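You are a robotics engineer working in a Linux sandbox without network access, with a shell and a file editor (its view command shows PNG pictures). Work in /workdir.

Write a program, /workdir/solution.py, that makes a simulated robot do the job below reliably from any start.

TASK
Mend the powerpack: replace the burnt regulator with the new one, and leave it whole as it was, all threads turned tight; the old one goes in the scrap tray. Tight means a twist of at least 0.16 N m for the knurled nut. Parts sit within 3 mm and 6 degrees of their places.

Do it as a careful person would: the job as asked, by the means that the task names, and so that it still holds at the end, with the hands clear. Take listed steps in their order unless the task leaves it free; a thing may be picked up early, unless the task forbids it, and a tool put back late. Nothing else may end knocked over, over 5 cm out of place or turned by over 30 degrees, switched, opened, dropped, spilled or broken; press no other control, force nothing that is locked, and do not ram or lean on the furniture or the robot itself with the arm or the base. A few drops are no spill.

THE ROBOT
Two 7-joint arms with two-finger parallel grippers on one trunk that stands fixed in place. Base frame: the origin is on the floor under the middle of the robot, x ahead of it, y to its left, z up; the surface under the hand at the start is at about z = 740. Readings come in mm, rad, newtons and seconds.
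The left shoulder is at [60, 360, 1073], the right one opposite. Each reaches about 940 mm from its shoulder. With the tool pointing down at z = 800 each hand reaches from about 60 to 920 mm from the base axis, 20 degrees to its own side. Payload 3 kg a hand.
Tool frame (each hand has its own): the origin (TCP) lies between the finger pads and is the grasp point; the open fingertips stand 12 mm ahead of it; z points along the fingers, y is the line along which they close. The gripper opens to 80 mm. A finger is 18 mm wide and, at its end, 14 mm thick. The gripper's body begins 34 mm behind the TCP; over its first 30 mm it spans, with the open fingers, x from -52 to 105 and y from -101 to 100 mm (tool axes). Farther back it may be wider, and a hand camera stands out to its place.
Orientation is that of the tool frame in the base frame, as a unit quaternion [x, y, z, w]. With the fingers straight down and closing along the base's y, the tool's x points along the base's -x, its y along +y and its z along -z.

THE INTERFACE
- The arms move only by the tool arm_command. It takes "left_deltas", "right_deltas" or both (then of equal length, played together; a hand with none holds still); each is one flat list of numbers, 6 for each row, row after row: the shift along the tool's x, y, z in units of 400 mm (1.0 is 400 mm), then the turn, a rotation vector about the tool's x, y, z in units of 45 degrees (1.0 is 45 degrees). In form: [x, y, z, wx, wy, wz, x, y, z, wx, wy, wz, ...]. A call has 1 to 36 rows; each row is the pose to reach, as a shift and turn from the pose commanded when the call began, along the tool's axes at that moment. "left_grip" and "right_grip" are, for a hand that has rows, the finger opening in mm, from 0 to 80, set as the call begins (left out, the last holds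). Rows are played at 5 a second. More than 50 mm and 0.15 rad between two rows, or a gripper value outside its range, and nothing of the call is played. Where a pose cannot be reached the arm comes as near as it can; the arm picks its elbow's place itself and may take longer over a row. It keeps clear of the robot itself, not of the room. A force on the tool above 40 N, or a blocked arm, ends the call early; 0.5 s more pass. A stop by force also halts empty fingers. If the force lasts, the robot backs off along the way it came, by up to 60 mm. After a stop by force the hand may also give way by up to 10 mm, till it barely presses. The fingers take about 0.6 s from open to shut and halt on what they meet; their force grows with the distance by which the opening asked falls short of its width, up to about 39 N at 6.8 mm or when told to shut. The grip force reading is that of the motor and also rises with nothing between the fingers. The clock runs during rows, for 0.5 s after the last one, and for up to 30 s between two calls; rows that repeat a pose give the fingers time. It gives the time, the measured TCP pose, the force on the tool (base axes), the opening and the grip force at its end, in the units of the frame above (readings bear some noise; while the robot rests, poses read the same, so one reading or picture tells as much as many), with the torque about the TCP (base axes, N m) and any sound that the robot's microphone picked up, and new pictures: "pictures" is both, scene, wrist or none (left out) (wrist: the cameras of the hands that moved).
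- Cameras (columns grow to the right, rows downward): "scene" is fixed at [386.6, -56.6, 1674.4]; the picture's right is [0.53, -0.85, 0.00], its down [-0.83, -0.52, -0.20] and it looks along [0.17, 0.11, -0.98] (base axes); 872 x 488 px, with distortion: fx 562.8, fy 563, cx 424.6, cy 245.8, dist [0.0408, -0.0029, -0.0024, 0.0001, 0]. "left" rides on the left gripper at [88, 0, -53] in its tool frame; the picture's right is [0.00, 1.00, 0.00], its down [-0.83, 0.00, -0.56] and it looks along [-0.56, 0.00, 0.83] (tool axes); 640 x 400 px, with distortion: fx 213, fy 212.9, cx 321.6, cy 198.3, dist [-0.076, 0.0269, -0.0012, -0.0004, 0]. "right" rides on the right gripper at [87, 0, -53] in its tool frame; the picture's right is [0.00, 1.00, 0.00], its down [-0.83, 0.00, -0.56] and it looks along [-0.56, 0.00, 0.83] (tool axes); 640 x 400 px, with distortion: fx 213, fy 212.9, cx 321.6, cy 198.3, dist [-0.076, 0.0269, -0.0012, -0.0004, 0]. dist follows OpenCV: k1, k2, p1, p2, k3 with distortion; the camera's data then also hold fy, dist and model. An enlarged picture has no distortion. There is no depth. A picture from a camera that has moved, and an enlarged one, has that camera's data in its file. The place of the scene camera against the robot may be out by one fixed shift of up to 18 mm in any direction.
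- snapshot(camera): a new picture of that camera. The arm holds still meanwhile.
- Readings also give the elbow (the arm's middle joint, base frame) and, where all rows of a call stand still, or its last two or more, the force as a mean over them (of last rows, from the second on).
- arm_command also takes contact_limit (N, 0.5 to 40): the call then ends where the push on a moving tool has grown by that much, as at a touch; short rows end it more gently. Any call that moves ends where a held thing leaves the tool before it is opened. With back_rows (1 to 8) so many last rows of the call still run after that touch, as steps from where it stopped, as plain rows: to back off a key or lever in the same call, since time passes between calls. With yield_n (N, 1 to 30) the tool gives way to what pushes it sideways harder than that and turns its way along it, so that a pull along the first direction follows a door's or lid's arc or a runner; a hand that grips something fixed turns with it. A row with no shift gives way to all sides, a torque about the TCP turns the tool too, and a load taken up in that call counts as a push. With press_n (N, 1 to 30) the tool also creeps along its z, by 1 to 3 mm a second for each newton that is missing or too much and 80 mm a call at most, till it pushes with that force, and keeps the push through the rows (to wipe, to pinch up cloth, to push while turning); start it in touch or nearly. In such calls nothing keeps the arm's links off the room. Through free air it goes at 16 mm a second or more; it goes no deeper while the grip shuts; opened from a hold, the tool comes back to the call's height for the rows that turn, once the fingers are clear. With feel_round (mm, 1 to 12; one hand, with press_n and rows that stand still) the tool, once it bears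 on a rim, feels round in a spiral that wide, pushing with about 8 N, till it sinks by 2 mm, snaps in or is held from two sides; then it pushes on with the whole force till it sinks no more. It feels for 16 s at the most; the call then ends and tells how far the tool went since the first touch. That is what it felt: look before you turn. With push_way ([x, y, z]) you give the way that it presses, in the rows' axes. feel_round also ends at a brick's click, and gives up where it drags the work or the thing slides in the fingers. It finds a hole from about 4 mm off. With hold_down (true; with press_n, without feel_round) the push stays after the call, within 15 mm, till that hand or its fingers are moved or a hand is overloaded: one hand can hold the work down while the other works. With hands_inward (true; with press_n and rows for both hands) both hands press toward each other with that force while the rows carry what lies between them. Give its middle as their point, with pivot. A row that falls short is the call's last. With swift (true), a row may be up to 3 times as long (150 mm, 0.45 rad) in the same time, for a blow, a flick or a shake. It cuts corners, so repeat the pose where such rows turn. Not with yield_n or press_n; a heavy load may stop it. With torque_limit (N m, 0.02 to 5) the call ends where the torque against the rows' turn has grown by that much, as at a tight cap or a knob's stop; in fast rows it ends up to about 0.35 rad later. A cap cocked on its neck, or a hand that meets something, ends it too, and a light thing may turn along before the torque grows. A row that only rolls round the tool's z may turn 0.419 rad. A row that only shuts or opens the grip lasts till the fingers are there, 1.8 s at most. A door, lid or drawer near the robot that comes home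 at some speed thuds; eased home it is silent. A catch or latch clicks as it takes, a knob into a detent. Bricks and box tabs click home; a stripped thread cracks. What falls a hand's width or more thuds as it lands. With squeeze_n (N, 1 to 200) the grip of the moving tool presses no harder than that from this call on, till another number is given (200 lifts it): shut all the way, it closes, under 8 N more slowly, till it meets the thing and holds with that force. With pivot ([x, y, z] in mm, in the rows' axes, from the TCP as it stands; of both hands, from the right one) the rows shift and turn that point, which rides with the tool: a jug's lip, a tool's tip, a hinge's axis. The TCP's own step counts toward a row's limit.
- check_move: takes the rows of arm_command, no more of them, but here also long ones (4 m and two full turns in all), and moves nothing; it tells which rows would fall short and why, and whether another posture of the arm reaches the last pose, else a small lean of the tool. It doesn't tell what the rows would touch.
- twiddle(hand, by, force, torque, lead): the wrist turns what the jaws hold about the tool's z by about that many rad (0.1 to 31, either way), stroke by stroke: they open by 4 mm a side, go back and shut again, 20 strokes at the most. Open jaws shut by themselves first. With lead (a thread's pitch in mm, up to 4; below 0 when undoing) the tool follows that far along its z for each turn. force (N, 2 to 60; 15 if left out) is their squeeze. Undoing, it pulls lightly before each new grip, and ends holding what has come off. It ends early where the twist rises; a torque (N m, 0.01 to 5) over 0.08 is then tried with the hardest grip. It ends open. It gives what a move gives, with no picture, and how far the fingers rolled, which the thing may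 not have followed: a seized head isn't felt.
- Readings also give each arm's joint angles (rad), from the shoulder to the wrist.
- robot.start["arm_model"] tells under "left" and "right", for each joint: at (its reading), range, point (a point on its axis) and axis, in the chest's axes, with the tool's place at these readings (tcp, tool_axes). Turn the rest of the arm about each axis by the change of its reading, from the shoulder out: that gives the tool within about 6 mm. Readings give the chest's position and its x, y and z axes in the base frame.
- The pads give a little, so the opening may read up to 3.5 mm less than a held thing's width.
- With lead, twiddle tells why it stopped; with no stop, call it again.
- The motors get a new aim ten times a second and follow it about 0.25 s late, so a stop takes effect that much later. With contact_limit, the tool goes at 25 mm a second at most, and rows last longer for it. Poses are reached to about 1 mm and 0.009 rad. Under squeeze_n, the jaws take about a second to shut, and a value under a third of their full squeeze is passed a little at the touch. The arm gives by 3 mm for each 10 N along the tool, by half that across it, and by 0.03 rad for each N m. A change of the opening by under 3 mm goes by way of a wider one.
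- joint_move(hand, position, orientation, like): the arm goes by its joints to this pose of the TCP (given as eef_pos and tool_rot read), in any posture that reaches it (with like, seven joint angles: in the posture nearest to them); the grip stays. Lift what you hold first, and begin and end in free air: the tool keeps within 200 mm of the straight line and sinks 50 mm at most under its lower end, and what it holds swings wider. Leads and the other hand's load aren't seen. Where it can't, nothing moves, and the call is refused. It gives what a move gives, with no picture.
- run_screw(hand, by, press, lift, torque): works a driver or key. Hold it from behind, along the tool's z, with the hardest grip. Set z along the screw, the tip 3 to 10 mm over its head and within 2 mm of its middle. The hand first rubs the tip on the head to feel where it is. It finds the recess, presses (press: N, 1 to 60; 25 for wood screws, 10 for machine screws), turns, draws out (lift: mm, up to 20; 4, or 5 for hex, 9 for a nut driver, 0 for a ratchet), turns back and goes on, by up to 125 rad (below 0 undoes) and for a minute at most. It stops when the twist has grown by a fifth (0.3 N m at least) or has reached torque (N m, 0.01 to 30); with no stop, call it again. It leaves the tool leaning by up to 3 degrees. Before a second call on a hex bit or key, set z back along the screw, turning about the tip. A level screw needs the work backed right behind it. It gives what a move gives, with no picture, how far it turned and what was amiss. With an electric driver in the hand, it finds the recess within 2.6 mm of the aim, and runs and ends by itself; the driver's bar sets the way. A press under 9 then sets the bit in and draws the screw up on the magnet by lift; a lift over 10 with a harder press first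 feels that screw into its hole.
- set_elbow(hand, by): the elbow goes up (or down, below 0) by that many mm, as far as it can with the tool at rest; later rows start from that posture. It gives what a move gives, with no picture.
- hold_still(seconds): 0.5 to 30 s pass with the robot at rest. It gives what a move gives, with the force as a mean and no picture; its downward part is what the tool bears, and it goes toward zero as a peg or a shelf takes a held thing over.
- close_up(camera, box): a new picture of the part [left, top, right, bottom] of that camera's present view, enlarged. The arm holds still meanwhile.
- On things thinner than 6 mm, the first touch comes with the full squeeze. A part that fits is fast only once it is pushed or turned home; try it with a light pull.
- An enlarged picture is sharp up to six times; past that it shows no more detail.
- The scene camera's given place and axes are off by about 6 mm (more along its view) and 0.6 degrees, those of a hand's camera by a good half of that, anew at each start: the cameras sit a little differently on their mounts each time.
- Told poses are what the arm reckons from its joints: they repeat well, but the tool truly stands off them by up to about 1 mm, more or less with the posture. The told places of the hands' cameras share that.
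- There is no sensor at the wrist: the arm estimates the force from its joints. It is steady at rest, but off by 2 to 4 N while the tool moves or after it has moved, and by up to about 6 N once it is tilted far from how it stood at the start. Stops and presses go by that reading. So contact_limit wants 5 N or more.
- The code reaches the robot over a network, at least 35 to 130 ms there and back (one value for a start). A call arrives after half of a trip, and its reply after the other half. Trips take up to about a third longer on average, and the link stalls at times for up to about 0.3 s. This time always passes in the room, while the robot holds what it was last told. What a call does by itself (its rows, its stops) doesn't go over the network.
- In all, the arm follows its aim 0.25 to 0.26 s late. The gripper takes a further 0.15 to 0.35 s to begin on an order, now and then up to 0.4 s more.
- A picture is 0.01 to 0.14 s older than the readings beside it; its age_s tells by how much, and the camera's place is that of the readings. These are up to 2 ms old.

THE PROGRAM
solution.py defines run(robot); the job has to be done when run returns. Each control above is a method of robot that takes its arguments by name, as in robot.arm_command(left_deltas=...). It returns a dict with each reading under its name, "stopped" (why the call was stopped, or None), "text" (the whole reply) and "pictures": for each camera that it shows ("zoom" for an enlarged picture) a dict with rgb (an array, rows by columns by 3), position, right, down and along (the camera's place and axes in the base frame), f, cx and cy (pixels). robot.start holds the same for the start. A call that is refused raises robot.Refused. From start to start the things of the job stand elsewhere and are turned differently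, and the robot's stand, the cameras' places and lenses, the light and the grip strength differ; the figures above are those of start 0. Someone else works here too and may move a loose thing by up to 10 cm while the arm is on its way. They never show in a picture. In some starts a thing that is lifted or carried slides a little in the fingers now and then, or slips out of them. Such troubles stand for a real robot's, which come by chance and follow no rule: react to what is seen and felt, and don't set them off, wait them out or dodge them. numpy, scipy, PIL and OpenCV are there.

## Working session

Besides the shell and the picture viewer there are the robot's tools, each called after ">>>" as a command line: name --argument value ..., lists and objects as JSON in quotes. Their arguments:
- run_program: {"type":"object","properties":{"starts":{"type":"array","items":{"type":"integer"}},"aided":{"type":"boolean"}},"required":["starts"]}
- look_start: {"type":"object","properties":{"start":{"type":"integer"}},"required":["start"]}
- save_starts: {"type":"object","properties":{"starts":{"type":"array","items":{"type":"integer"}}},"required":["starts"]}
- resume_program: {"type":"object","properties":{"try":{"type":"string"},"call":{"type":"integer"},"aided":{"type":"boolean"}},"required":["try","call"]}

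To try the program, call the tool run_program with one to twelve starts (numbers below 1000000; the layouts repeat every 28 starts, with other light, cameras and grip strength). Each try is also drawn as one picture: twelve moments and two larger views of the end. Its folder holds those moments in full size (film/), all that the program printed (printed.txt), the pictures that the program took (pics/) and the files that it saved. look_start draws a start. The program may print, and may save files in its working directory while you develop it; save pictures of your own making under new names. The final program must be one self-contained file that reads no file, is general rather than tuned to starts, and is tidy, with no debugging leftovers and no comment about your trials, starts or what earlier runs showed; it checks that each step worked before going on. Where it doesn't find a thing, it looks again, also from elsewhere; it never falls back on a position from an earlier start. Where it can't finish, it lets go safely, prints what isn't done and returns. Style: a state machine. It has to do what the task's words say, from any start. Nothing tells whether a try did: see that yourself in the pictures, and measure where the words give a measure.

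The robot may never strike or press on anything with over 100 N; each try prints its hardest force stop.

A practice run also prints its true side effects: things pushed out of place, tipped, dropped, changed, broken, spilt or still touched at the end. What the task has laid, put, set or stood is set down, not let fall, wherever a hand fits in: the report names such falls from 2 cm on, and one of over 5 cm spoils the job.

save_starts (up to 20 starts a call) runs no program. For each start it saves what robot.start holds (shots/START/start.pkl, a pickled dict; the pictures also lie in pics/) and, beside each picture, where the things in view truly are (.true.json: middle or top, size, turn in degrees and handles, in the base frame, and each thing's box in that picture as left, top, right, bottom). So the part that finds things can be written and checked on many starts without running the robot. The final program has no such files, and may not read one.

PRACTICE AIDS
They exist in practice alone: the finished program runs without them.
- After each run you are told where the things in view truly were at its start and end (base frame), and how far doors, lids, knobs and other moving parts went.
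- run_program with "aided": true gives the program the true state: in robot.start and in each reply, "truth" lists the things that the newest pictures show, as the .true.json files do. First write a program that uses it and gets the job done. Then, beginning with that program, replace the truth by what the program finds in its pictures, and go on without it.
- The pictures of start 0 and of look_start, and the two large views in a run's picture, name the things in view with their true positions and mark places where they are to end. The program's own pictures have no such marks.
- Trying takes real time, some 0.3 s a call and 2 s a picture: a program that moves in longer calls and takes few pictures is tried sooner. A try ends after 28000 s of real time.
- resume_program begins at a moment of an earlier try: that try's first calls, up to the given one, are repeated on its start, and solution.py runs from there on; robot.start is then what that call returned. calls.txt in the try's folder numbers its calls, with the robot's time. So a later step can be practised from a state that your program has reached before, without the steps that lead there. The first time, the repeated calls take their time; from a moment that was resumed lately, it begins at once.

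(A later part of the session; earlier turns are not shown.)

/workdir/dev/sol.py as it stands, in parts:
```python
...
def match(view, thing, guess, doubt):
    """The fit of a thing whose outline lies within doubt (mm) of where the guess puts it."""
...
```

>>> run_program --starts '[149,143,169,162,181,170]' --aided true

```text
start 149: the program ran to its end; ended at 633 s after 417 calls; force stops 0; side effects: none; picture: runs/032_start149/film.png
truly, at the start (base frame, mm): powerpack base middle [483.0, -460.0, 776.0], turned 139.0 degrees; new regulator middle [402.0, -331.0, 748.0], turned -24.0 degrees; powerpack cover middle [483.0, -460.0, 785.0], turned 139.0 degrees; knurled nut middle [494.0, -469.0, 812.0], turned 139.0 degrees; scrap top [745.0, -420.0, 744.0], turned 180.0 degrees
truly, at the end (base frame, mm): powerpack base middle [483.0, -460.0, 776.0], turned 139.0 degrees; new regulator middle [448.0, -430.0, 769.0], turned 139.0 degrees; heat sink middle [611.0, -325.0, 756.0], turned 92.0 degrees; powerpack cover middle [364.0, -508.0, 773.0], turned -37.0 degrees; knurled nut middle [620.0, -364.0, 747.0], turned 71.0 degrees; burnt regulator middle [743.0, -421.0, 752.0], turned -180.0 degrees; scrap top [745.0, -420.0, 744.0], turned 180.0 degrees
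TOPPLED knurled nut 0
TOPPLE FAILED the right arm stopped lowering the knurled nut: stopped in row 12 (right hand): the held thing left the tool; the commanded pose is now the measured one
Setback while trying to lay the cover aside: the right arm stopped lifting the cover: stopped in row 4 (right hand): the held thing left the tool; the commanded pose is now the measured one.
TOPPLED heat sink 90
TOPPLED heat sink 168
TOPPLE FAILED the new regulator was not where it had been seen
Setback while trying to seat the new regulator: the right arm stopped lifting the new regulator: stopped in row 5 (right hand): the held thing left the tool; the commanded pose is now the measured one.
Setback while trying to seat the heat sink: the heat sink was not where it had been seen.
Setback while trying to seat the heat sink: the heat sink was not where it had been seen.
Setback while trying to seat the heat sink: the right arm stopped on its way: stopped in row 18 (right hand): the arm was blocked (forearm on something outside); the commanded pose is now the measured one.
Setback while trying to seat the heat sink: the right arm stopped on its way: stopped in row 2 (right hand): the arm was blocked; the commanded pose is now the measured one.
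Setback while trying to seat the heat sink: the heat sink was not where it had been seen.
Setback while trying to seat the heat sink: the heat sink was not where it had been seen.
Setback while trying to seat the heat sink: the heat sink was not where it had been seen.
Setback while trying to seat the heat sink: the heat sink was not where it had been seen.
Setback while trying to seat the heat sink: the heat sink was not where it had been seen.
Not done: seat the heat sink; seat the cover; start the nut on its thread; turn the nut tight; put the pack back where it stood; take the hands clear.

start 143: the program ran to its end; ended at 1340 s after 857 calls; force stops 0; side effects: none; picture: runs/032_start143/film.png
truly, at the start (base frame, mm): powerpack base middle [521.0, -556.0, 776.0], turned -171.0 degrees; new regulator middle [328.0, -490.0, 748.0], turned 130.0 degrees; powerpack cover middle [521.0, -556.0, 785.0], turned -171.0 degrees; knurled nut middle [535.0, -554.0, 812.0], turned -171.0 degrees; scrap top [527.0, -393.0, 744.0], turned -33.0 degrees; scrap tray middle [527.0, -393.0, 752.0], turned -33.0 degrees
truly, at the end (base frame, mm): powerpack base middle [519.0, -555.0, 776.0], turned -172.0 degrees; powerpack cover middle [518.0, -555.0, 785.0], turned -172.0 degrees; knurled nut middle [533.0, -553.0, 812.0], turned -85.0 degrees; burnt regulator middle [525.0, -392.0, 752.0], turned 147.0 degrees; scrap top [527.0, -393.0, 744.0], turned -33.0 degrees
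Setback while trying to undo the nut and lay it aside: the right arm stopped lowering the knurled nut: stopped in row 15 (right hand): the held thing left the tool; the commanded pose is now the measured one.
TOPPLED knurled nut 90
TOPPLED knurled nut 180
Setback while trying to lay the cover aside: the right arm stopped lifting the cover: stopped in row 3 (right hand): the held thing left the tool; the commanded pose is now the measured one.
TOPPLED heat sink 90
TOPPLE FAILED the heat sink is nowhere to be seen
TOPPLED new regulator 90
TOPPLED new regulator 180
Setback while trying to put the burnt regulator in the scrap tray: the right arm stopped lifting the burnt regulator: stopped in row 3 (right hand): the held thing left the tool; the commanded pose is now the measured one.
Setback while trying to seat the heat sink: the heat sink was not where it had been seen.
The powerpack is mended.

start 169: the program ran to its end; ended at 1766 s after 1149 calls; force stops 0; side effects: none; picture: runs/032_start169/film.png
truly, at the start (base frame, mm): powerpack base middle [638.0, -39.0, 776.0], turned -177.0 degrees; new regulator middle [394.0, 18.0, 748.0], turned -143.0 degrees; powerpack cover middle [638.0, -39.0, 785.0], turned -177.0 degrees; knurled nut middle [652.0, -38.0, 812.0], turned -177.0 degrees; scrap top [503.0, 105.0, 744.0], turned -131.0 degrees; scrap tray middle [503.0, 105.0, 752.0], turned -131.0 degrees
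truly, at the end (base frame, mm): powerpack base middle [638.0, -39.0, 776.0], turned -177.0 degrees; new regulator middle [592.0, -41.0, 769.0], turned -177.0 degrees; heat sink middle [651.0, 274.0, 766.0], turned -132.0 degrees; powerpack cover middle [765.0, 138.0, 773.0], turned 137.0 degrees; knurled nut middle [447.0, -80.0, 747.0], turned 105.0 degrees; burnt regulator middle [503.0, 105.0, 752.0], turned -131.0 degrees; scrap top [504.0, 106.0, 744.0], turned -131.0 degrees
TOPPLED knurled nut 90
TOPPLED knurled nut 180
TOPPLED heat sink 90
TOPPLE FAILED the heat sink was not where it had been seen
TOPPLED new regulator 0
TOPPLED new regulator 0
Setback while trying to seat the heat sink: the heat sink was not where it had been seen.
Setback while trying to seat the heat sink: the heat sink is nowhere to be seen.
Setback while trying to seat the heat sink: the heat sink was not where it had been seen.
Setback while trying to seat the heat sink: the heat sink is nowhere to be seen.
Setback while trying to seat the heat sink: the heat sink is nowhere to be seen.
Setback while trying to seat the heat sink: the heat sink is nowhere to be seen.
Setback while trying to seat the heat sink: the heat sink is nowhere to be seen.
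Setback while trying to seat the heat sink: the heat sink was not where it had been seen.
Setback while trying to seat the heat sink: the heat sink was not where it had been seen.
Not done: seat the heat sink; seat the cover; start the nut on its thread; turn the nut tight; put the pack back where it stood; take the hands clear.

start 162: the program ran to its end; ended at 1198 s after 1083 calls; force stops 0; side effects: ps nut on the floor; picture: runs/032_start162/film.png
truly, at the start (base frame, mm): powerpack base middle [625.0, -77.0, 776.0], turned -99.0 degrees; new regulator middle [625.0, -261.0, 748.0], turned 144.0 degrees; powerpack cover middle [625.0, -77.0, 785.0], turned -99.0 degrees; knurled nut middle [627.0, -63.0, 812.0], turned -99.0 degrees; scrap top [764.0, 83.0, 744.0], turned -120.0 degrees; scrap tray middle [764.0, 83.0, 752.0], turned -120.0 degrees
truly, at the end (base frame, mm): powerpack base middle [625.0, -77.0, 776.0], turned -99.0 degrees; powerpack cover middle [624.0, -77.0, 785.0], turned -99.0 degrees; knurled nut middle [343.0, 363.0, 7.0], turned -45.0 degrees; burnt regulator middle [755.0, 68.0, 752.0], turned -30.0 degrees; scrap top [764.0, 83.0, 744.0], turned -120.0 degrees
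TOPPLED knurled nut 90
TOPPLE FAILED the right arm stopped lowering the knurled nut: stopped in row 10 (right hand): the held thing left the tool; the commanded pose is now the measured one
TOPPLED heat sink 90
TOPPLED heat sink 180
TOPPLED new regulator 90
TOPPLED new regulator 180
Setback while trying to seat the new regulator: the left arm stopped lifting the new regulator: stopped in row 5 (left hand): the held thing left the tool; the commanded pose is now the measured one.
Setback while trying to start the nut on its thread: the knurled nut was not where it had been seen.
Setback while trying to start the nut on its thread: the knurled nut was not where it had been seen.
Setback while trying to start the nut on its thread: the knurled nut was not where it had been seen.
Setback while trying to start the nut on its thread: the knurled nut is nowhere to be seen.
Setback while trying to start the nut on its thread: the knurled nut is nowhere to be seen.
Setback while trying to start the nut on its thread: the knurled nut is nowhere to be seen.
Setback while trying to start the nut on its thread: the knurled nut is nowhere to be seen.
Setback while trying to start the nut on its thread: the knurled nut is nowhere to be seen.
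Setback while trying to start the nut on its thread: the knurled nut is nowhere to be seen.
Not done: start the nut on its thread; turn the nut tight; put the pack back where it stood; take the hands clear.

start 181: the program ran to its end; ended at 873 s after 588 calls; force stops 0; side effects: none; picture: runs/032_start181/film.png
truly, at the start (base frame, mm): powerpack base middle [629.0, -96.0, 776.0], turned -95.0 degrees; new regulator middle [475.0, 10.0, 748.0], turned 175.0 degrees; powerpack cover middle [629.0, -96.0, 785.0], turned -95.0 degrees; knurled nut middle [630.0, -82.0, 812.0], turned -95.0 degrees; scrap top [737.0, 113.0, 744.0], turned -3.0 degrees; scrap tray middle [737.0, 113.0, 752.0], turned -3.0 degrees
truly, at the end (base frame, mm): powerpack base middle [627.0, -98.0, 776.0], turned -95.0 degrees; new regulator middle [622.0, -143.0, 769.0], turned -95.0 degrees; heat sink middle [622.0, -143.0, 788.0], turned -95.0 degrees; powerpack cover middle [626.0, -98.0, 785.0], turned -95.0 degrees; knurled nut middle [628.0, -84.0, 812.0], turned 55.0 degrees; burnt regulator middle [737.0, 114.0, 752.0], turned -3.0 degrees; scrap top [737.0, 113.0, 744.0], turned -3.0 degrees
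TOPPLE FAILED something is in the way of the knurled nut
TOPPLED heat sink 90
TOPPLED heat sink 180
TOPPLE FAILED no hand can turn the new regulator over where it lies
Setback while trying to seat the new regulator: the new regulator does not sit well enough in the fingers.
Setback while trying to seat the heat sink: the heat sink was not where it had been seen.
The powerpack is mended.

start 170: the program ran to its end; ended at 2128 s after 1428 calls; force stops 0; side effects: none; picture: runs/032_start170/film.png
truly, at the start (base frame, mm): powerpack base middle [715.0, -18.0, 776.0], turned -141.0 degrees; new regulator middle [542.0, -29.0, 748.0], turned -128.0 degrees; powerpack cover middle [715.0, -18.0, 785.0], turned -141.0 degrees; knurled nut middle [726.0, -9.0, 812.0], turned -141.0 degrees; scrap top [859.0, 124.0, 744.0], turned -135.0 degrees; scrap tray middle [859.0, 124.0, 752.0], turned -135.0 degrees
truly, at the end (base frame, mm): powerpack base middle [714.0, -18.0, 776.0], turned -141.0 degrees; powerpack cover middle [715.0, -18.0, 785.0], turned -141.0 degrees; knurled nut middle [725.0, -10.0, 812.0], turned -156.0 degrees; burnt regulator middle [851.0, 119.0, 752.0], turned 134.0 degrees; scrap top [859.0, 124.0, 744.0], turned -135.0 degrees
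TOPPLED knurled nut 90
TOPPLED knurled nut 180
TOPPLED heat sink 90
TOPPLED heat sink 180
TOPPLE FAILED the right arm stopped on its way: stopped in row 18 (right hand): the held thing left the tool; the commanded pose is now the measured one
Setback while trying to seat the new regulator: the right arm stopped lowering the new regulator: stopped in row 9 (right hand): the held thing left the tool; the commanded pose is now the measured one.
Setback while trying to seat the new regulator: the new regulator was not where it had been seen.
Setback while trying to seat the heat sink: the heat sink does not come upright.
Setback while trying to seat the heat sink: the heat sink does not come upright.
Setback while trying to seat the heat sink: the left arm stopped lifting the heat sink: stopped in row 5 (left hand): the held thing left the tool; the commanded pose is now the measured one.
Setback while trying to seat the heat sink: the left arm stopped lowering the heat sink: stopped in row 8 (left hand): the held thing left the tool; the commanded pose is now the measured one.
Setback while trying to start the nut on its thread: the right arm stopped on its way: stopped in row 7 (right hand): the held thing left the tool; the commanded pose is now the measured one.
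The powerpack is mended.
```

```bash
cd /workdir; cat > dev/show.py <<'E'
import sys,re
d=sys.argv[1]; a,b=int(sys.argv[2]),int(sys.argv[3]); moves=len(sys.argv)>4
for l in open(d+'/log.txt'):
    m=re.match(r'\s*\S+ #(\d+) (.*)',l)
    if not m or not a<=int(m.group(1))<=b: continue
    t=m.group(2).strip()
    if re.match(r'[lr] \d+ ',t):
        if not moves and 'STOP' not in t and 'ELBOW' not in t: continue
        t=re.sub(r"Tz \S+ ","",t); t=re.sub(r"'(left|right)_grip'","g",t).replace("'contact_limit'","cl").replace('stopped in row','row'); t=re.sub(r"\['stops so far.*|\['hardest.*","",t); t=re.sub(r"\((left|right) hand\): ","",t)
    if t.startswith('examine') and ' None ' in t and len(sys.argv)<6: continue
    if t.startswith('load') and not moves: continue
    print(m.group(1),t[:215])
E
grep -n "=====\|SETBACK\|TOPPLED" runs/032_start149/log.txt | cut -c1-130; python3 dev/show.py runs/032_start149 290 420
```

```text
1:   0.0 #0 ===== SURVEY turns 0.00 real 0
10:   0.0 #7 ===== MAKE_ROOM turns 0.00 real 11
12:   0.0 #7 ===== UNDO_NUT turns 0.00 real 11
129: 178.4 #120 TOPPLED {'name': 'knurled nut', 'centre': [581.0, -366.0, 747.0], 'size': [24.0, 24.0, 15.0], 'yaw': -52.0, 'tilt'
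157: 207.1 #146 !!!!! SETBACK the right arm stopped lowering the knurled nut: stopped in row 12 (right hand): the held thing left 
161: 210.9 #149 ===== LIFT_COVER turns 6.00 real 334
171: 224.5 #157 !!!!! SETBACK the right arm stopped lifting the cover: stopped in row 4 (right hand): the held thing left the tool
172: 224.5 #157 ===== LIFT_COVER turns 6.00 real 357
200: 259.6 #182 ===== LIFT_SINK turns 6.00 real 426
243: 318.0 #221 TOPPLED {'name': 'heat sink', 'centre': [586.0, -328.0, 759.0], 'size': [52.0, 38.0, 22.0], 'yaw': 94.0, 'tilt': 9
267: 346.4 #243 TOPPLED {'name': 'heat sink', 'centre': [611.0, -325.0, 756.0], 'size': [52.0, 38.0, 22.0], 'yaw': 92.0, 'tilt': 1
278: 360.0 #251 !!!!! SETBACK the new regulator was not where it had been seen
281: 362.7 #253 ===== SCRAP_OLD turns 6.00 real 619
308: 394.6 #277 ===== FIT_NEW turns 6.00 real 671
327: 421.6 #294 !!!!! SETBACK the right arm stopped lifting the new regulator: stopped in row 5 (right hand): the held thing left 
328: 421.6 #294 ===== FIT_NEW turns 6.00 real 710
358: 462.4 #321 ===== FIT_SINK turns 6.00 real 781
365: 475.5 #326 !!!!! SETBACK the heat sink was not where it had been seen
366: 475.5 #326 ===== FIT_SINK turns 6.00 real 797
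376: 493.5 #334 !!!!! SETBACK the heat sink was not where it had been seen
387: 504.1 #344 ===== FIT_SINK turns 6.00 real 846
394: 516.4 #349 !!!!! SETBACK the right arm stopped on its way: stopped in row 18 (right hand): the arm was blocked (forearm on so
397: 518.0 #351 !!!!! SETBACK the right arm stopped on its way: stopped in row 2 (right hand): the arm was blocked; the commanded 
404: 526.9 #357 ===== FIT_SINK turns 6.00 real 879
413: 539.9 #364 !!!!! SETBACK the heat sink was not where it had been seen
419: 547.3 #369 ===== FIT_SINK turns 6.00 real 909
428: 560.3 #376 !!!!! SETBACK the heat sink was not where it had been seen
434: 567.5 #381 ===== FIT_SINK turns 6.00 real 941
444: 582.1 #389 !!!!! SETBACK the heat sink was not where it had been seen
450: 589.3 #394 ===== FIT_SINK turns 6.00 real 972
460: 603.9 #402 !!!!! SETBACK the heat sink was not where it had been seen
466: 611.1 #407 ===== FIT_SINK turns 6.00 real 1001
476: 625.6 #415 !!!!! SETBACK the heat sink was not where it had been seen
477: 625.6 #415 ===== WITHDRAW turns 6.00 real 1018
290 glance new regulator share 1.00/75  m45 step [0.1 -0.5 -0.0] -0.1 ERR [-0.2 0.2 0.1] yaw 0.4 tilt 0.1/0
294 r 5 {} [486.4 -321.4 853.4] yaw 164 F [-0.9 -0.2 -0.2] gap 9.0 0.1 J[-0.1 0.1 0.2 2.6 -0.0 0.4 0.4] E[172 -357 1380]  STOP row 5 the held thing left the tool; the commanded pose is now the
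294 !!!!! SETBACK the right arm stopped lifting the new regulator: stopped in row 5 (right hand): the held thing left the tool; the commanded pose is now the measured one
294 ===== FIT_NEW turns 6.00 real 710
296 examine new regulator share 0.93/92 merit 49 tilt 0 at [485.8 -321.0 748.3] TRUE 0 [487.0, -321.0, 748.0]
296 spot new regulator 0.93/49[486 -321 740] ERR [-1.2 0.0 0.3] yaw 0.7 tilt 0.2/0
298 examine new regulator share 0.96/92 merit 51 tilt 0 at [485.7 -321.1 748.1] TRUE 0 [487.0, -321.0, 748.0]
299 glance new regulator share 1.00/67  m40 step [-0.2 -0.1 0.1] 0.1 ERR [-1.4 -0.1 0.2] yaw 0.8 tilt 0.3/0
299 plan new regulator right turn 180 lean 0 skew 0 cost 2  [448 -431 761]
301 glance powerpack base share 0.86/122  m56 step [0.1 0.0 0.1] 0.1 ERR [-0.0 -0.2 0.1] yaw 0.7 tilt 0.2/0
303 glance new regulator share 1.00/75  m45 step [0.3 0.3 -0.4] 0.1 ERR [-1.1 0.2 -0.4] yaw 0.8 tilt 0.1/0
305 glance new regulator share 1.00/75  m45 step [-0.0 -0.7 0.3] -0.2 ERR [-1.1 -0.5 -0.1] yaw 0.7 tilt 0.1/0
313 glance powerpack base share 0.93/122  m64 step [-0.3 0.0 -0.1] -0.0 ERR [-0.3 -0.2 0.1] yaw 0.7 tilt 0.1/0 load
316 r 22 {cl: 9} [447.7 -430.1 778.6] yaw -41 F [-1.4 0.2 1.2] gap 33.3 25.6 J[-0.3 0.3 0.1 2.7 -0.2 0.1 -2.4] E[222 -408 1353]  STOP row 22 the force on the tool changed by as much as was asked; the
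316 lower new regulator height -0.2 off [0.4 -0.4 -0.2 -0.1 0.1 -0.1]
321 glance new regulator share 0.89/75  m36 step [-0.4 -0.6 0.3] 0.4 ERR [-0.3 -1.2 0.3] yaw 1.1 tilt 0.4/0  REL [-0.11 0.70 0.28 0.30 0.06 0.43]
321 ===== FIT_SINK turns 6.00 real 781
323 examine heat sink share 0.83/83 merit 36 tilt 169 at [610.5 -324.6 755.5] TRUE 168 [611.0, -325.0, 756.0]
323 TIP heat sink [38.0 52.0 22.0] right turn 0 lean -30 by 80 left 100 cost 163 [586 -329 760]
326 glance heat sink share 0.37/83 NONE m-3 step [-4.0 3.2 0.0] -11.5 MID [-4.3 1.5 -5.0] tilt 0.1/168
326 !!!!! SETBACK the heat sink was not where it had been seen
326 ===== FIT_SINK turns 6.00 real 797
328 examine heat sink share 0.98/83 merit 47 tilt 169 at [611.1 -325.1 755.5] TRUE 168 [611.0, -325.0, 756.0]
328 spot heat sink 0.98/47[611 -323 766] ERR [-0.1 2.0 26.2] yaw 0.8 tilt 168.5/168
331 examine heat sink share 0.84/83 merit 37 tilt 169 at [610.9 -324.6 755.6] TRUE 168 [611.0, -325.0, 756.0]
331 TIP heat sink [38.0 52.0 22.0] right turn 0 lean -30 by 80 left 100 cost 163 [586 -329 760]
334 glance heat sink share 0.37/83 NONE m-3 step [-4.2 2.4 -0.0] -11.4 MID [-4.2 0.8 -5.0] tilt 0.2/168
334 !!!!! SETBACK the heat sink was not where it had been seen
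336 glance cover share 0.08/144 NONE m-47 step [3.3 -9.3 -0.0] -4.0 ERR [23.3 -51.8 -0.0] yaw -108.8 tilt 0.1/0
336 spot cover NOTHING
339 spot cover NOTHING
342 glance cover share 0.96/132  m74 step [-0.1 -2.1 -0.4] 0.9 ERR [1.3 0.1 -0.4] yaw 1.1 tilt 0.2/0
342 spot cover 0.96/74[365 -508 740] ERR [1.3 0.1 -0.4] yaw 1.1 tilt 0.2/0
344 glance scrap tray share 1.00/32  m19 step [7.1 1.9 0.1] -0.0 ERR [-1.5 4.8 0.1] yaw 0.7 tilt 0.1/0
344 spot scrap tray 1.00/19[743 -415 740] ERR [-1.5 4.8 0.1] yaw 0.7 tilt 0.1/0
344 ===== FIT_SINK turns 6.00 real 846
346 examine heat sink share 0.86/90 merit 34 tilt 169 at [610.1 -322.0 755.2] TRUE 168 [611.0, -325.0, 756.0]
346 spot heat sink 0.86/34[610 -320 766] ERR [-1.0 5.1 26.0] yaw 1.2 tilt 168.9/168
348 examine heat sink share 0.86/83 merit 37 tilt 169 at [610.4 -325.3 755.4] TRUE 168 [611.0, -325.0, 756.0]
348 TIP heat sink [38.0 52.0 22.0] right turn 0 lean -30 by 80 left 100 cost 163 [586 -329 760]
349 r 23 {g: 61.0} [609.7 -324.9 850.9] yaw -73 F [-0.5 -0.6 0.3] gap 61.0 0.1 J[-1.0 0.8 1.0 2.1 -0.5 0.8 -1.6] E[248 -538 1272] ELBOW 110 STOP row 18 the arm was blocked (forearm on something outside); the co ['the ri
349 !!!!! SETBACK the right arm stopped on its way: stopped in row 18 (right hand): the arm was blocked (forearm on something outside); the commanded pose is now the measured one
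350 spot cover NOTHING
351 r 16 {} [609.9 -325.3 851.1] yaw -74 F [-0.8 -1.1 0.0] gap 61.0 0.1 J[-1.0 0.8 1.0 2.1 -0.5 0.8 -1.5] E[248 -538 1273] ELBOW 110 STOP row 2 the arm was blocked; the commanded pose is now the measured ['the right for
351 !!!!! SETBACK the right arm stopped on its way: stopped in row 2 (right hand): the arm was blocked; the commanded pose is now the measured one
352 spot scrap tray NOTHING
354 JOINT_MOVE right [546.5 -357.4 979.5] J[0.7 -0.1 -0.7 2.4 -0.1 0.8 0.1] E[124 -377 1393]  ['stops so far: 2']
357 glance scrap tray share 1.00/32  m19 step [-0.9 2.8 -0.0] -0.1 ERR [-0.5 2.9 -0.0] yaw 0.7 tilt 0.1/0
357 spot scrap tray 1.00/19[745 -417 740] ERR [-0.5 2.9 -0.0] yaw 0.7 tilt 0.1/0
357 ===== FIT_SINK turns 6.00 real 879
359 examine heat sink share 0.78/90 merit 31 tilt 169 at [610.1 -323.8 755.5] TRUE 168 [611.0, -325.0, 756.0]
359 spot heat sink 0.78/31[610 -322 766] ERR [-1.1 3.4 26.3] yaw 1.1 tilt 168.8/168
361 examine heat sink share 0.87/83 merit 37 tilt 169 at [610.6 -325.3 755.3] TRUE 168 [611.0, -325.0, 756.0]
361 TIP heat sink [38.0 52.0 22.0] right turn 0 lean -30 by 80 left 100 cost 163 [586 -329 760]
364 glance heat sink share 0.39/83 NONE m-2 step [-4.1 3.7 0.2] -11.3 MID [-4.4 1.3 -4.8] tilt 0.1/168
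364 !!!!! SETBACK the heat sink was not where it had been seen
365 spot scrap tray NOTHING
369 glance scrap tray share 1.00/32  m19 step [-1.2 2.9 0.1] -0.0 ERR [-0.8 2.9 0.1] yaw 0.7 tilt 0.2/0
369 spot scrap tray 1.00/19[744 -417 740] ERR [-0.8 2.9 0.1] yaw 0.7 tilt 0.2/0
369 ===== FIT_SINK turns 6.00 real 909
371 examine heat sink share 0.78/90 merit 31 tilt 169 at [610.1 -323.8 755.4] TRUE 168 [611.0, -325.0, 756.0]
371 spot heat sink 0.78/31[610 -322 766] ERR [-1.0 3.3 26.2] yaw 1.0 tilt 168.8/168
373 examine heat sink share 0.84/83 merit 36 tilt 169 at [610.3 -325.1 755.4] TRUE 168 [611.0, -325.0, 756.0]
373 TIP heat sink [38.0 52.0 22.0] right turn 0 lean -30 by 80 left 100 cost 163 [586 -329 760]
376 glance heat sink share 0.34/83 NONE m-5 step [-3.7 4.0 0.1] -10.5 MID [-4.2 1.8 -4.9] tilt 0.0/168
376 !!!!! SETBACK the heat sink was not where it had been seen
377 spot scrap tray NOTHING
381 glance scrap tray share 1.00/32  m19 step [-0.7 -0.1 0.0] -0.0 ERR [-0.3 2.9 0.0] yaw 0.7 tilt 0.1/0
381 spot scrap tray 1.00/19[745 -417 740] ERR [-0.3 2.9 0.0] yaw 0.7 tilt 0.1/0
381 ===== FIT_SINK turns 6.00 real 941
383 examine heat sink share 0.78/90 merit 32 tilt 169 at [610.4 -323.8 755.5] TRUE 168 [611.0, -325.0, 756.0]
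383 spot heat sink 0.78/32[610 -322 766] ERR [-0.8 3.3 26.3] yaw 1.0 tilt 168.8/168
385 examine heat sink share 0.84/83 merit 36 tilt 169 at [610.6 -324.7 755.2] TRUE 168 [611.0, -325.0, 756.0]
385 TIP heat sink [38.0 52.0 22.0] right turn 0 lean -30 by 80 left 100 cost 163 [586 -329 760]
386 r 23 {g: 61.0} [610.5 -326.0 851.6] yaw -24 F [-0.9 -0.7 0.9] gap 61.0 0.0 J[-0.8 0.8 1.0 1.8 -0.5 1.2 -2.4] E[289 -513 1249] ELBOW 135  
387 r 4 {} [610.8 -327.1 852.0] yaw 3 F [-0.7 -0.6 0.9] gap 61.0 0.0 J[-0.7 0.9 0.9 1.7 -0.6 1.5 -2.7] E[313 -492 1233] ELBOW 156  
388 SET_ELBOW right [611.1 -326.0 851.8] J[-0.3 0.7 0.5 1.7 -0.3 1.3 -3.0] E[311 -410 1276]  ['stops so far: 2']
389 glance heat sink share 0.36/83 NONE m-4 step [-4.0 3.0 0.1] -11.7 MID [-4.3 1.2 -4.9] tilt 0.1/168
389 !!!!! SETBACK the heat sink was not where it had been seen
390 spot scrap tray NOTHING
394 glance scrap tray share 1.00/32  m19 step [-1.6 2.9 -0.1] -0.1 ERR [-1.2 2.9 -0.1] yaw 0.7 tilt 0.2/0
394 spot scrap tray 1.00/19[744 -417 740] ERR [-1.2 2.9 -0.1] yaw 0.7 tilt 0.2/0
394 ===== FIT_SINK turns 6.00 real 972
396 examine heat sink share 0.78/90 merit 32 tilt 169 at [610.3 -323.8 754.9] TRUE 168 [611.0, -325.0, 756.0]
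396 spot heat sink 0.78/32[610 -322 766] ERR [-0.9 3.3 25.7] yaw 1.1 tilt 168.9/168
398 examine heat sink share 0.86/83 merit 37 tilt 169 at [610.5 -325.1 755.6] TRUE 168 [611.0, -325.0, 756.0]
398 TIP heat sink [38.0 52.0 22.0] right turn 0 lean -30 by 80 left 100 cost 163 [586 -329 760]
399 r 23 {g: 61.0} [610.6 -327.6 851.7] yaw -24 F [-0.8 -1.6 0.1] gap 61.0 0.0 J[-0.8 0.8 1.0 1.9 -0.5 1.2 -2.4] E[288 -513 1250] ELBOW 135  
400 r 4 {} [610.7 -326.9 852.3] yaw 3 F [0.0 -1.7 0.6] gap 61.0 0.0 J[-0.7 0.9 0.9 1.7 -0.6 1.5 -2.7] E[312 -491 1234] ELBOW 157  
401 SET_ELBOW right [610.7 -326.6 852.4] J[-0.3 0.7 0.4 1.7 -0.2 1.3 -3.0] E[310 -404 1279]  ['stops so far: 2']
402 glance heat sink share 0.39/83 NONE m-3 step [-3.5 3.1 0.1] -11.4 MID [-3.9 1.0 -4.9] tilt 0.1/168
402 !!!!! SETBACK the heat sink was not where it had been seen
403 spot scrap tray NOTHING
407 glance scrap tray share 1.00/32  m19 step [-0.9 -0.1 0.0] -0.0 ERR [-0.5 2.9 0.0] yaw 0.7 tilt 0.1/0
407 spot scrap tray 1.00/19[744 -417 740] ERR [-0.5 2.9 0.0] yaw 0.7 tilt 0.1/0
407 ===== FIT_SINK turns 6.00 real 1001
409 examine heat sink share 0.79/90 merit 33 tilt 169 at [610.2 -323.6 755.5] TRUE 168 [611.0, -325.0, 756.0]
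409 spot heat sink 0.79/33[610 -321 766] ERR [-0.9 3.5 26.2] yaw 1.1 tilt 168.9/168
411 examine heat sink share 0.86/83 merit 36 tilt 169 at [610.5 -324.7 755.5] TRUE 168 [611.0, -325.0, 756.0]
411 TIP heat sink [38.0 52.0 22.0] right turn 0 lean -30 by 80 left 100 cost 163 [586 -329 760]
412 r 23 {g: 61.0} [609.8 -327.1 851.7] yaw -24 F [-0.2 -1.2 0.7] gap 61.0 0.0 J[-0.8 0.8 0.9 1.9 -0.4 1.2 -2.4] E[289 -500 1259] ELBOW 148  
414 SET_ELBOW right [610.6 -326.7 852.6] J[-0.1 0.6 0.1 1.7 -0.1 1.3 -3.1] E[308 -366 1285]  ['stops so far: 2']
415 glance heat sink share 0.40/83 NONE m-2 step [-3.8 2.9 0.1] -11.6 MID [-4.2 1.1 -4.9] tilt 0.1/168
415 !!!!! SETBACK the heat sink was not where it had been seen
415 ===== WITHDRAW turns 6.00 real 1018
417 END real 1024
```

```bash
cd /workdir; grep -n "=====\|SETBACK\|TOPPLED" runs/032_start169/log.txt | cut -c1-150 | head -24; python3 dev/show.py runs/032_start169 255 300 | cut -c1-170;  python3 dev/show.py runs/032_start169 420 560 | cut -c1-170 | grep -v "cover\|tray\|nut"
```

```text
1:   0.0 #0 ===== SURVEY turns 0.00 real 0
11:   0.0 #8 ===== MAKE_ROOM turns 0.00 real 12
13:   0.0 #8 ===== UNDO_NUT turns 0.00 real 12
152: 196.2 #143 TOPPLED {'name': 'knurled nut', 'centre': [455.0, -64.0, 752.0], 'size': [24.0, 24.0, 15.0], 'yaw': 165.0, 'tilt': 90, 'foot_top_z': [
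238: 284.8 #227 TOPPLED {'name': 'knurled nut', 'centre': [447.0, -80.0, 747.0], 'size': [24.0, 24.0, 15.0], 'yaw': 105.0, 'tilt': 180, 'foot_top_z': 
243: 289.1 #231 ===== LIFT_COVER turns 6.00 real 548
264: 315.0 #249 ===== LIFT_SINK turns 6.00 real 593
305: 364.2 #286 TOPPLED {'name': 'heat sink', 'centre': [651.0, 274.0, 766.0], 'size': [52.0, 38.0, 22.0], 'yaw': -132.0, 'tilt': 90, 'foot_top_z': [7
375: 482.2 #354 !!!!! SETBACK the heat sink was not where it had been seen
395: 509.7 #372 TOPPLED {'name': 'new regulator', 'centre': [388.0, -10.0, 748.0], 'size': [52.0, 34.0, 16.0], 'yaw': -53.0, 'tilt': 0, 'foot_top_z': 
421: 551.2 #396 TOPPLED {'name': 'new regulator', 'centre': [397.0, 1.0, 748.0], 'size': [52.0, 34.0, 16.0], 'yaw': 37.0, 'tilt': 0, 'foot_top_z': [74
428: 560.1 #402 ===== SCRAP_OLD turns 6.00 real 1036
453: 587.9 #424 ===== FIT_NEW turns 6.00 real 1065
498: 643.1 #464 ===== FIT_SINK turns 6.00 real 1123
568: 767.1 #532 !!!!! SETBACK the heat sink was not where it had been seen
569: 767.1 #532 ===== FIT_SINK turns 6.00 real 1333
633: 860.0 #595 !!!!! SETBACK the heat sink is nowhere to be seen
640: 875.8 #601 ===== FIT_SINK turns 6.00 real 1533
709: 991.4 #668 !!!!! SETBACK the heat sink was not where it had been seen
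714: 991.4 #672 ===== FIT_SINK turns 6.00 real 1739
844:1195.0 #801 !!!!! SETBACK the heat sink is nowhere to be seen
849:1195.0 #805 ===== FIT_SINK turns 6.00 real 2191
913:1305.8 #868 !!!!! SETBACK the heat sink is nowhere to be seen
920:1320.8 #874 ===== FIT_SINK turns 6.00 real 2465
264 l 8 {cl: 6} [583.9 206.2 759.7] yaw -132 F [0.9 0.1 2.1] gap 37.7 23.8 J[0.4 0.6 -0.1 2.2 0.2 0.4 1.0] E[283 266 1293]  STOP row 8 the force on the tool changed by as
264 lower heat sink height -0.3 off [0.4 0.3 -0.3 -0.1 0.1 0.1]
268 glance heat sink share 1.00/106  m63 step [0.2 -0.6 -0.2] 0.1 ERR [0.1 0.2 -0.2] yaw 0.1 tilt 0.1/0
268 TIP heat sink [52.0 38.0 22.0] left turn 0 lean -30 by 80 left 100 cost 184 [641 263 767]
270 glance heat sink share 0.85/138  m57 step [-0.3 -0.1 -0.3] 0.0 MID [-0.2 0.1 -0.3] tilt 0.2/0
272 glance heat sink share 0.83/42  m16 step [0.4 0.3 -0.2] -0.1 MID [0.2 0.3 -0.5] tilt 0.3/0
282 lower heat sink height -3.7 off [-3.6 0.1 -0.3 0.0 -0.2 -0.1]
286 TOPPLED {'name': 'heat sink', 'centre': [651.0, 274.0, 766.0], 'size': [52.0, 38.0, 22.0], 'yaw': -132.0, 'tilt': 90, 'foot_top_z': [740.0, 792.0]}
292 examine heat sink share 0.77/22 merit 6 tilt 93 at [651.2 275.4 748.1] TRUE 90 [651.0, 274.0, 766.0]
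294 spot heat sink 0.77/6[659 284 749] ERR [7.5 9.5 8.8] yaw -165.7 tilt 93.4/90
423 glance burnt regulator share 0.83/75  m32 step [-0.1 0.2 0.1] -0.1 ERR [0.5 0.2 0.5] yaw -0.6 tilt 0.1/0
424 ===== FIT_NEW turns 6.00 real 1065
424 plan new regulator right turn 90 lean 0 skew 0 cost 24 RELAY [425 4 740]
426 glance new regulator share 1.00/72  m43 step [0.2 -0.7 0.3] 0.1 ERR [0.4 -0.9 0.3] yaw 0.2 tilt 0.2/0
428 glance new regulator share 1.00/72  m43 step [-0.2 0.6 0.0] -0.0 ERR [0.1 -0.3 0.3] yaw 0.2 tilt 0.2/0
438 r 8 {cl: 6} [425.6 4.3 759.0] yaw -112 F [-0.1 -0.6 1.0] gap 51.4 22.2 J[0.8 0.5 0.0 2.3 -0.0 0.3 -0.4] E[226 -201 1305]  STOP row 8 the force on the tool changed by 
438 lower new regulator height -0.0 off [-0.5 -0.7 -0.0 -0.1 -0.1 -0.0]
442 glance new regulator share 1.00/72  m43 step [-0.5 0.4 0.1] 0.1 ERR [0.2 0.2 0.1] yaw 0.2 tilt 0.1/0
442 plan new regulator right turn 180 lean 0 skew 0 cost 2  [593 -42 761]
444 glance powerpack base share 0.89/122  m59 step [-0.9 0.2 -0.2] -0.0 ERR [-0.5 -0.7 0.0] yaw -0.3 tilt 0.1/0
446 glance new regulator share 1.00/75  m45 step [-0.6 -0.2 0.3] -0.0 ERR [-0.4 0.0 0.4] yaw 0.1 tilt 0.1/0
448 glance new regulator share 1.00/75  m45 step [0.4 -0.4 -0.2] -0.0 ERR [-0.0 -0.4 0.2] yaw 0.1 tilt 0.2/0
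456 glance powerpack base share 0.94/122  m66 step [0.1 0.0 0.1] 0.0 ERR [-0.4 -0.7 0.1] yaw -0.2 tilt 0.2/0 load
459 lower new regulator height -0.0 off [-0.2 0.1 -0.0 -0.1 -0.1 0.1]
464 glance new regulator share 0.88/75  m35 step [-0.1 -0.0 0.5] 0.0 ERR [-0.3 -1.0 0.5] yaw -0.3 tilt 0.2/0  REL [0.08 0.03 0.54 -0.06 -0.26 0.03]
464 ===== FIT_SINK turns 6.00 real 1123
466 examine heat sink share 0.88/26 merit 12 tilt 157 at [437.2 -116.8 785.9] TRUE 90 [651.0, 274.0, 766.0]
467 examine heat sink share 0.69/26 merit 6 tilt 160 at [437.3 -99.3 795.3] TRUE 90 [651.0, 274.0, 766.0]
468 examine heat sink share 0.74/38 merit 11 tilt 78 at [662.4 -40.4 796.9] TRUE 90 [651.0, 274.0, 766.0]
471 examine heat sink share 0.67/43 merit 6 tilt 161 at [497.0 190.6 798.2] TRUE 90 [651.0, 274.0, 766.0]
472 spot heat sink 0.88/12[433 -117 796] 0.69/6[434 -98 806] 0.74/11[673 -40 795] 0.67/6[494 192 809] ERR [-157.2 -81.7 68.5] yaw 102.3 tilt 160.7/90
481 spot heat sink NOTHING
490 spot heat sink NOTHING
499 spot heat sink NOTHING
509 spot heat sink NOTHING
514 examine heat sink share 0.72/25 merit 4 tilt 21 at [836.9 331.7 751.9] TRUE 90 [651.0, 274.0, 766.0]
516 examine heat sink share 0.68/34 merit 8 tilt 23 at [823.0 42.4 794.2] TRUE 90 [651.0, 274.0, 766.0]
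518 spot heat sink 0.72/4[834 329 742] 0.68/8[819 44 784] ERR [167.9 -230.4 44.1] yaw 154.7 tilt 22.7/90
527 spot heat sink NOTHING
530 TIP heat sink [38.0 56.5 40.6] right turn 180 lean -30 by 80 left 99 cost 277 [391 -7 759]
532 glance heat sink share 0.00/87 NONE m-inf step [0.0 0.0 0.0] 0.0 MID [-213.8 -390.9 19.9] tilt 0.0/90
532 !!!!! SETBACK the heat sink was not where it had been seen
532 ===== FIT_SINK turns 6.00 real 1333
540 spot heat sink NOTHING
549 spot heat sink NOTHING
558 spot heat sink NOTHING
```

```bash
cd /workdir; grep -n "=====\|SETBACK\|TOPPLED" runs/032_start162/log.txt | cut -c1-150 | head -22;  python3 dev/show.py runs/032_start162 470 600 | cut -c1-190 | grep -v "cover\|tray\|sink" | head -60
```

```text
1:   0.0 #0 ===== SURVEY turns 0.00 real 0
10:   0.0 #7 ===== MAKE_ROOM turns 0.00 real 11
12:   0.0 #7 ===== UNDO_NUT turns 0.00 real 11
128: 157.5 #119 TOPPLED {'name': 'knurled nut', 'centre': [654.0, 124.0, 752.0], 'size': [24.0, 24.0, 15.0], 'yaw': -37.0, 'tilt': 90, 'foot_top_z': [
201: 221.5 #190 !!!!! SETBACK the right arm stopped lowering the knurled nut: stopped in row 10 (right hand): the held thing left the tool; the comman
206: 225.0 #193 ===== LIFT_COVER turns 6.00 real 412
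227: 248.4 #211 ===== LIFT_SINK turns 6.00 real 454
269: 301.3 #249 TOPPLED {'name': 'heat sink', 'centre': [631.0, 129.0, 759.0], 'size': [52.0, 38.0, 22.0], 'yaw': 51.0, 'tilt': 90, 'foot_top_z': [740
293: 333.8 #271 TOPPLED {'name': 'heat sink', 'centre': [629.0, 131.0, 751.0], 'size': [52.0, 38.0, 22.0], 'yaw': 52.0, 'tilt': 180, 'foot_top_z': [74
318: 375.9 #294 TOPPLED {'name': 'new regulator', 'centre': [779.0, 245.0, 766.0], 'size': [52.0, 34.0, 16.0], 'yaw': 84.0, 'tilt': 90, 'foot_top_z': 
351: 420.7 #325 TOPPLED {'name': 'new regulator', 'centre': [779.0, 275.0, 748.0], 'size': [52.0, 34.0, 16.0], 'yaw': 85.0, 'tilt': 180, 'foot_top_z':
356: 426.7 #329 ===== SCRAP_OLD turns 6.00 real 775
381: 454.4 #351 ===== FIT_NEW turns 6.00 real 820
416: 501.7 #382 !!!!! SETBACK the left arm stopped lifting the new regulator: stopped in row 5 (left hand): the held thing left the tool; the commande
417: 501.7 #382 ===== FIT_NEW turns 6.00 real 893
467: 564.3 #427 ===== FIT_SINK turns 6.00 real 993
545: 679.7 #498 ===== FIT_COVER turns 6.00 real 1142
569: 703.3 #519 ===== START_NUT turns 6.00 real 1170
636: 770.3 #584 !!!!! SETBACK the knurled nut was not where it had been seen
637: 770.3 #584 ===== START_NUT turns 6.00 real 1290
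703: 828.5 #644 !!!!! SETBACK the knurled nut was not where it had been seen
709: 831.9 #649 ===== START_NUT turns 6.00 real 1403
478 glance powerpack base share 0.84/122  m54 step [-0.9 -0.8 0.0] 0.2 ERR [-1.3 -0.7 -0.4] yaw -0.1 tilt 0.3/0
490 glance powerpack base share 0.91/44  m22 step [-0.1 0.4 -0.1] 0.1 ERR [-1.4 -0.2 -0.5] yaw -0.0 tilt 0.3/0 load
498 ===== FIT_COVER turns 6.00 real 1142
500 glance powerpack base share 0.85/122  m55 step [-0.2 0.3 -0.1] 0.1 ERR [-1.5 -0.4 -0.4] yaw -0.0 tilt 0.3/0
514 r 14 {cl: 9} [616.9 -123.0 818.0] yaw -99 F [1.5 0.6 1.1] gap 39.5 39.3 J[0.2 0.6 0.2 2.0 -0.2 0.6 -0.9] E[288 -293 1297]  STOP row 14 the force on the tool changed by as much as was ask
519 ===== START_NUT turns 6.00 real 1170
522 examine knurled nut share 0.67/43 merit 0 tilt 118 at [376.3 -121.5 753.2] TRUE 0 [343.0, 363.0, 7.0]
527 spot knurled nut 0.67/0[372 -126 757] ERR [28.6 -489.2 756.7] yaw 0.0 tilt 118.0/0
536 spot knurled nut NOTHING
545 spot knurled nut NOTHING
554 spot knurled nut NOTHING
563 spot knurled nut NOTHING
569 spot knurled nut NOTHING
578 spot knurled nut NOTHING
581 TIP knurled nut [22.6 22.0 25.1] right turn -90 lean -20 by 65 left 53 cost 105 [441 -86 747]
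584 glance knurled nut share 0.39/44 NONE m-6 step [1.1 3.6 -0.0] 5.9 MID [35.1 -480.2 745.5] tilt 0.0/0
584 !!!!! SETBACK the knurled nut was not where it had been seen
584 ===== START_NUT turns 6.00 real 1290
586 examine knurled nut share 0.60/48 merit 3 tilt 62 at [373.3 -39.2 749.5] TRUE 0 [343.0, 363.0, 7.0]
588 spot knurled nut 0.60/3[368 -43 746] ERR [24.8 -405.8 745.9] yaw 0.0 tilt 61.7/0
594 examine knurled nut share 0.60/43 merit 5 tilt 130 at [644.8 230.2 760.9] TRUE 0 [343.0, 363.0, 7.0]
598 spot knurled nut 0.60/5[649 234 766] ERR [306.0 -128.8 765.7] yaw 0.0 tilt 130.0/0
```

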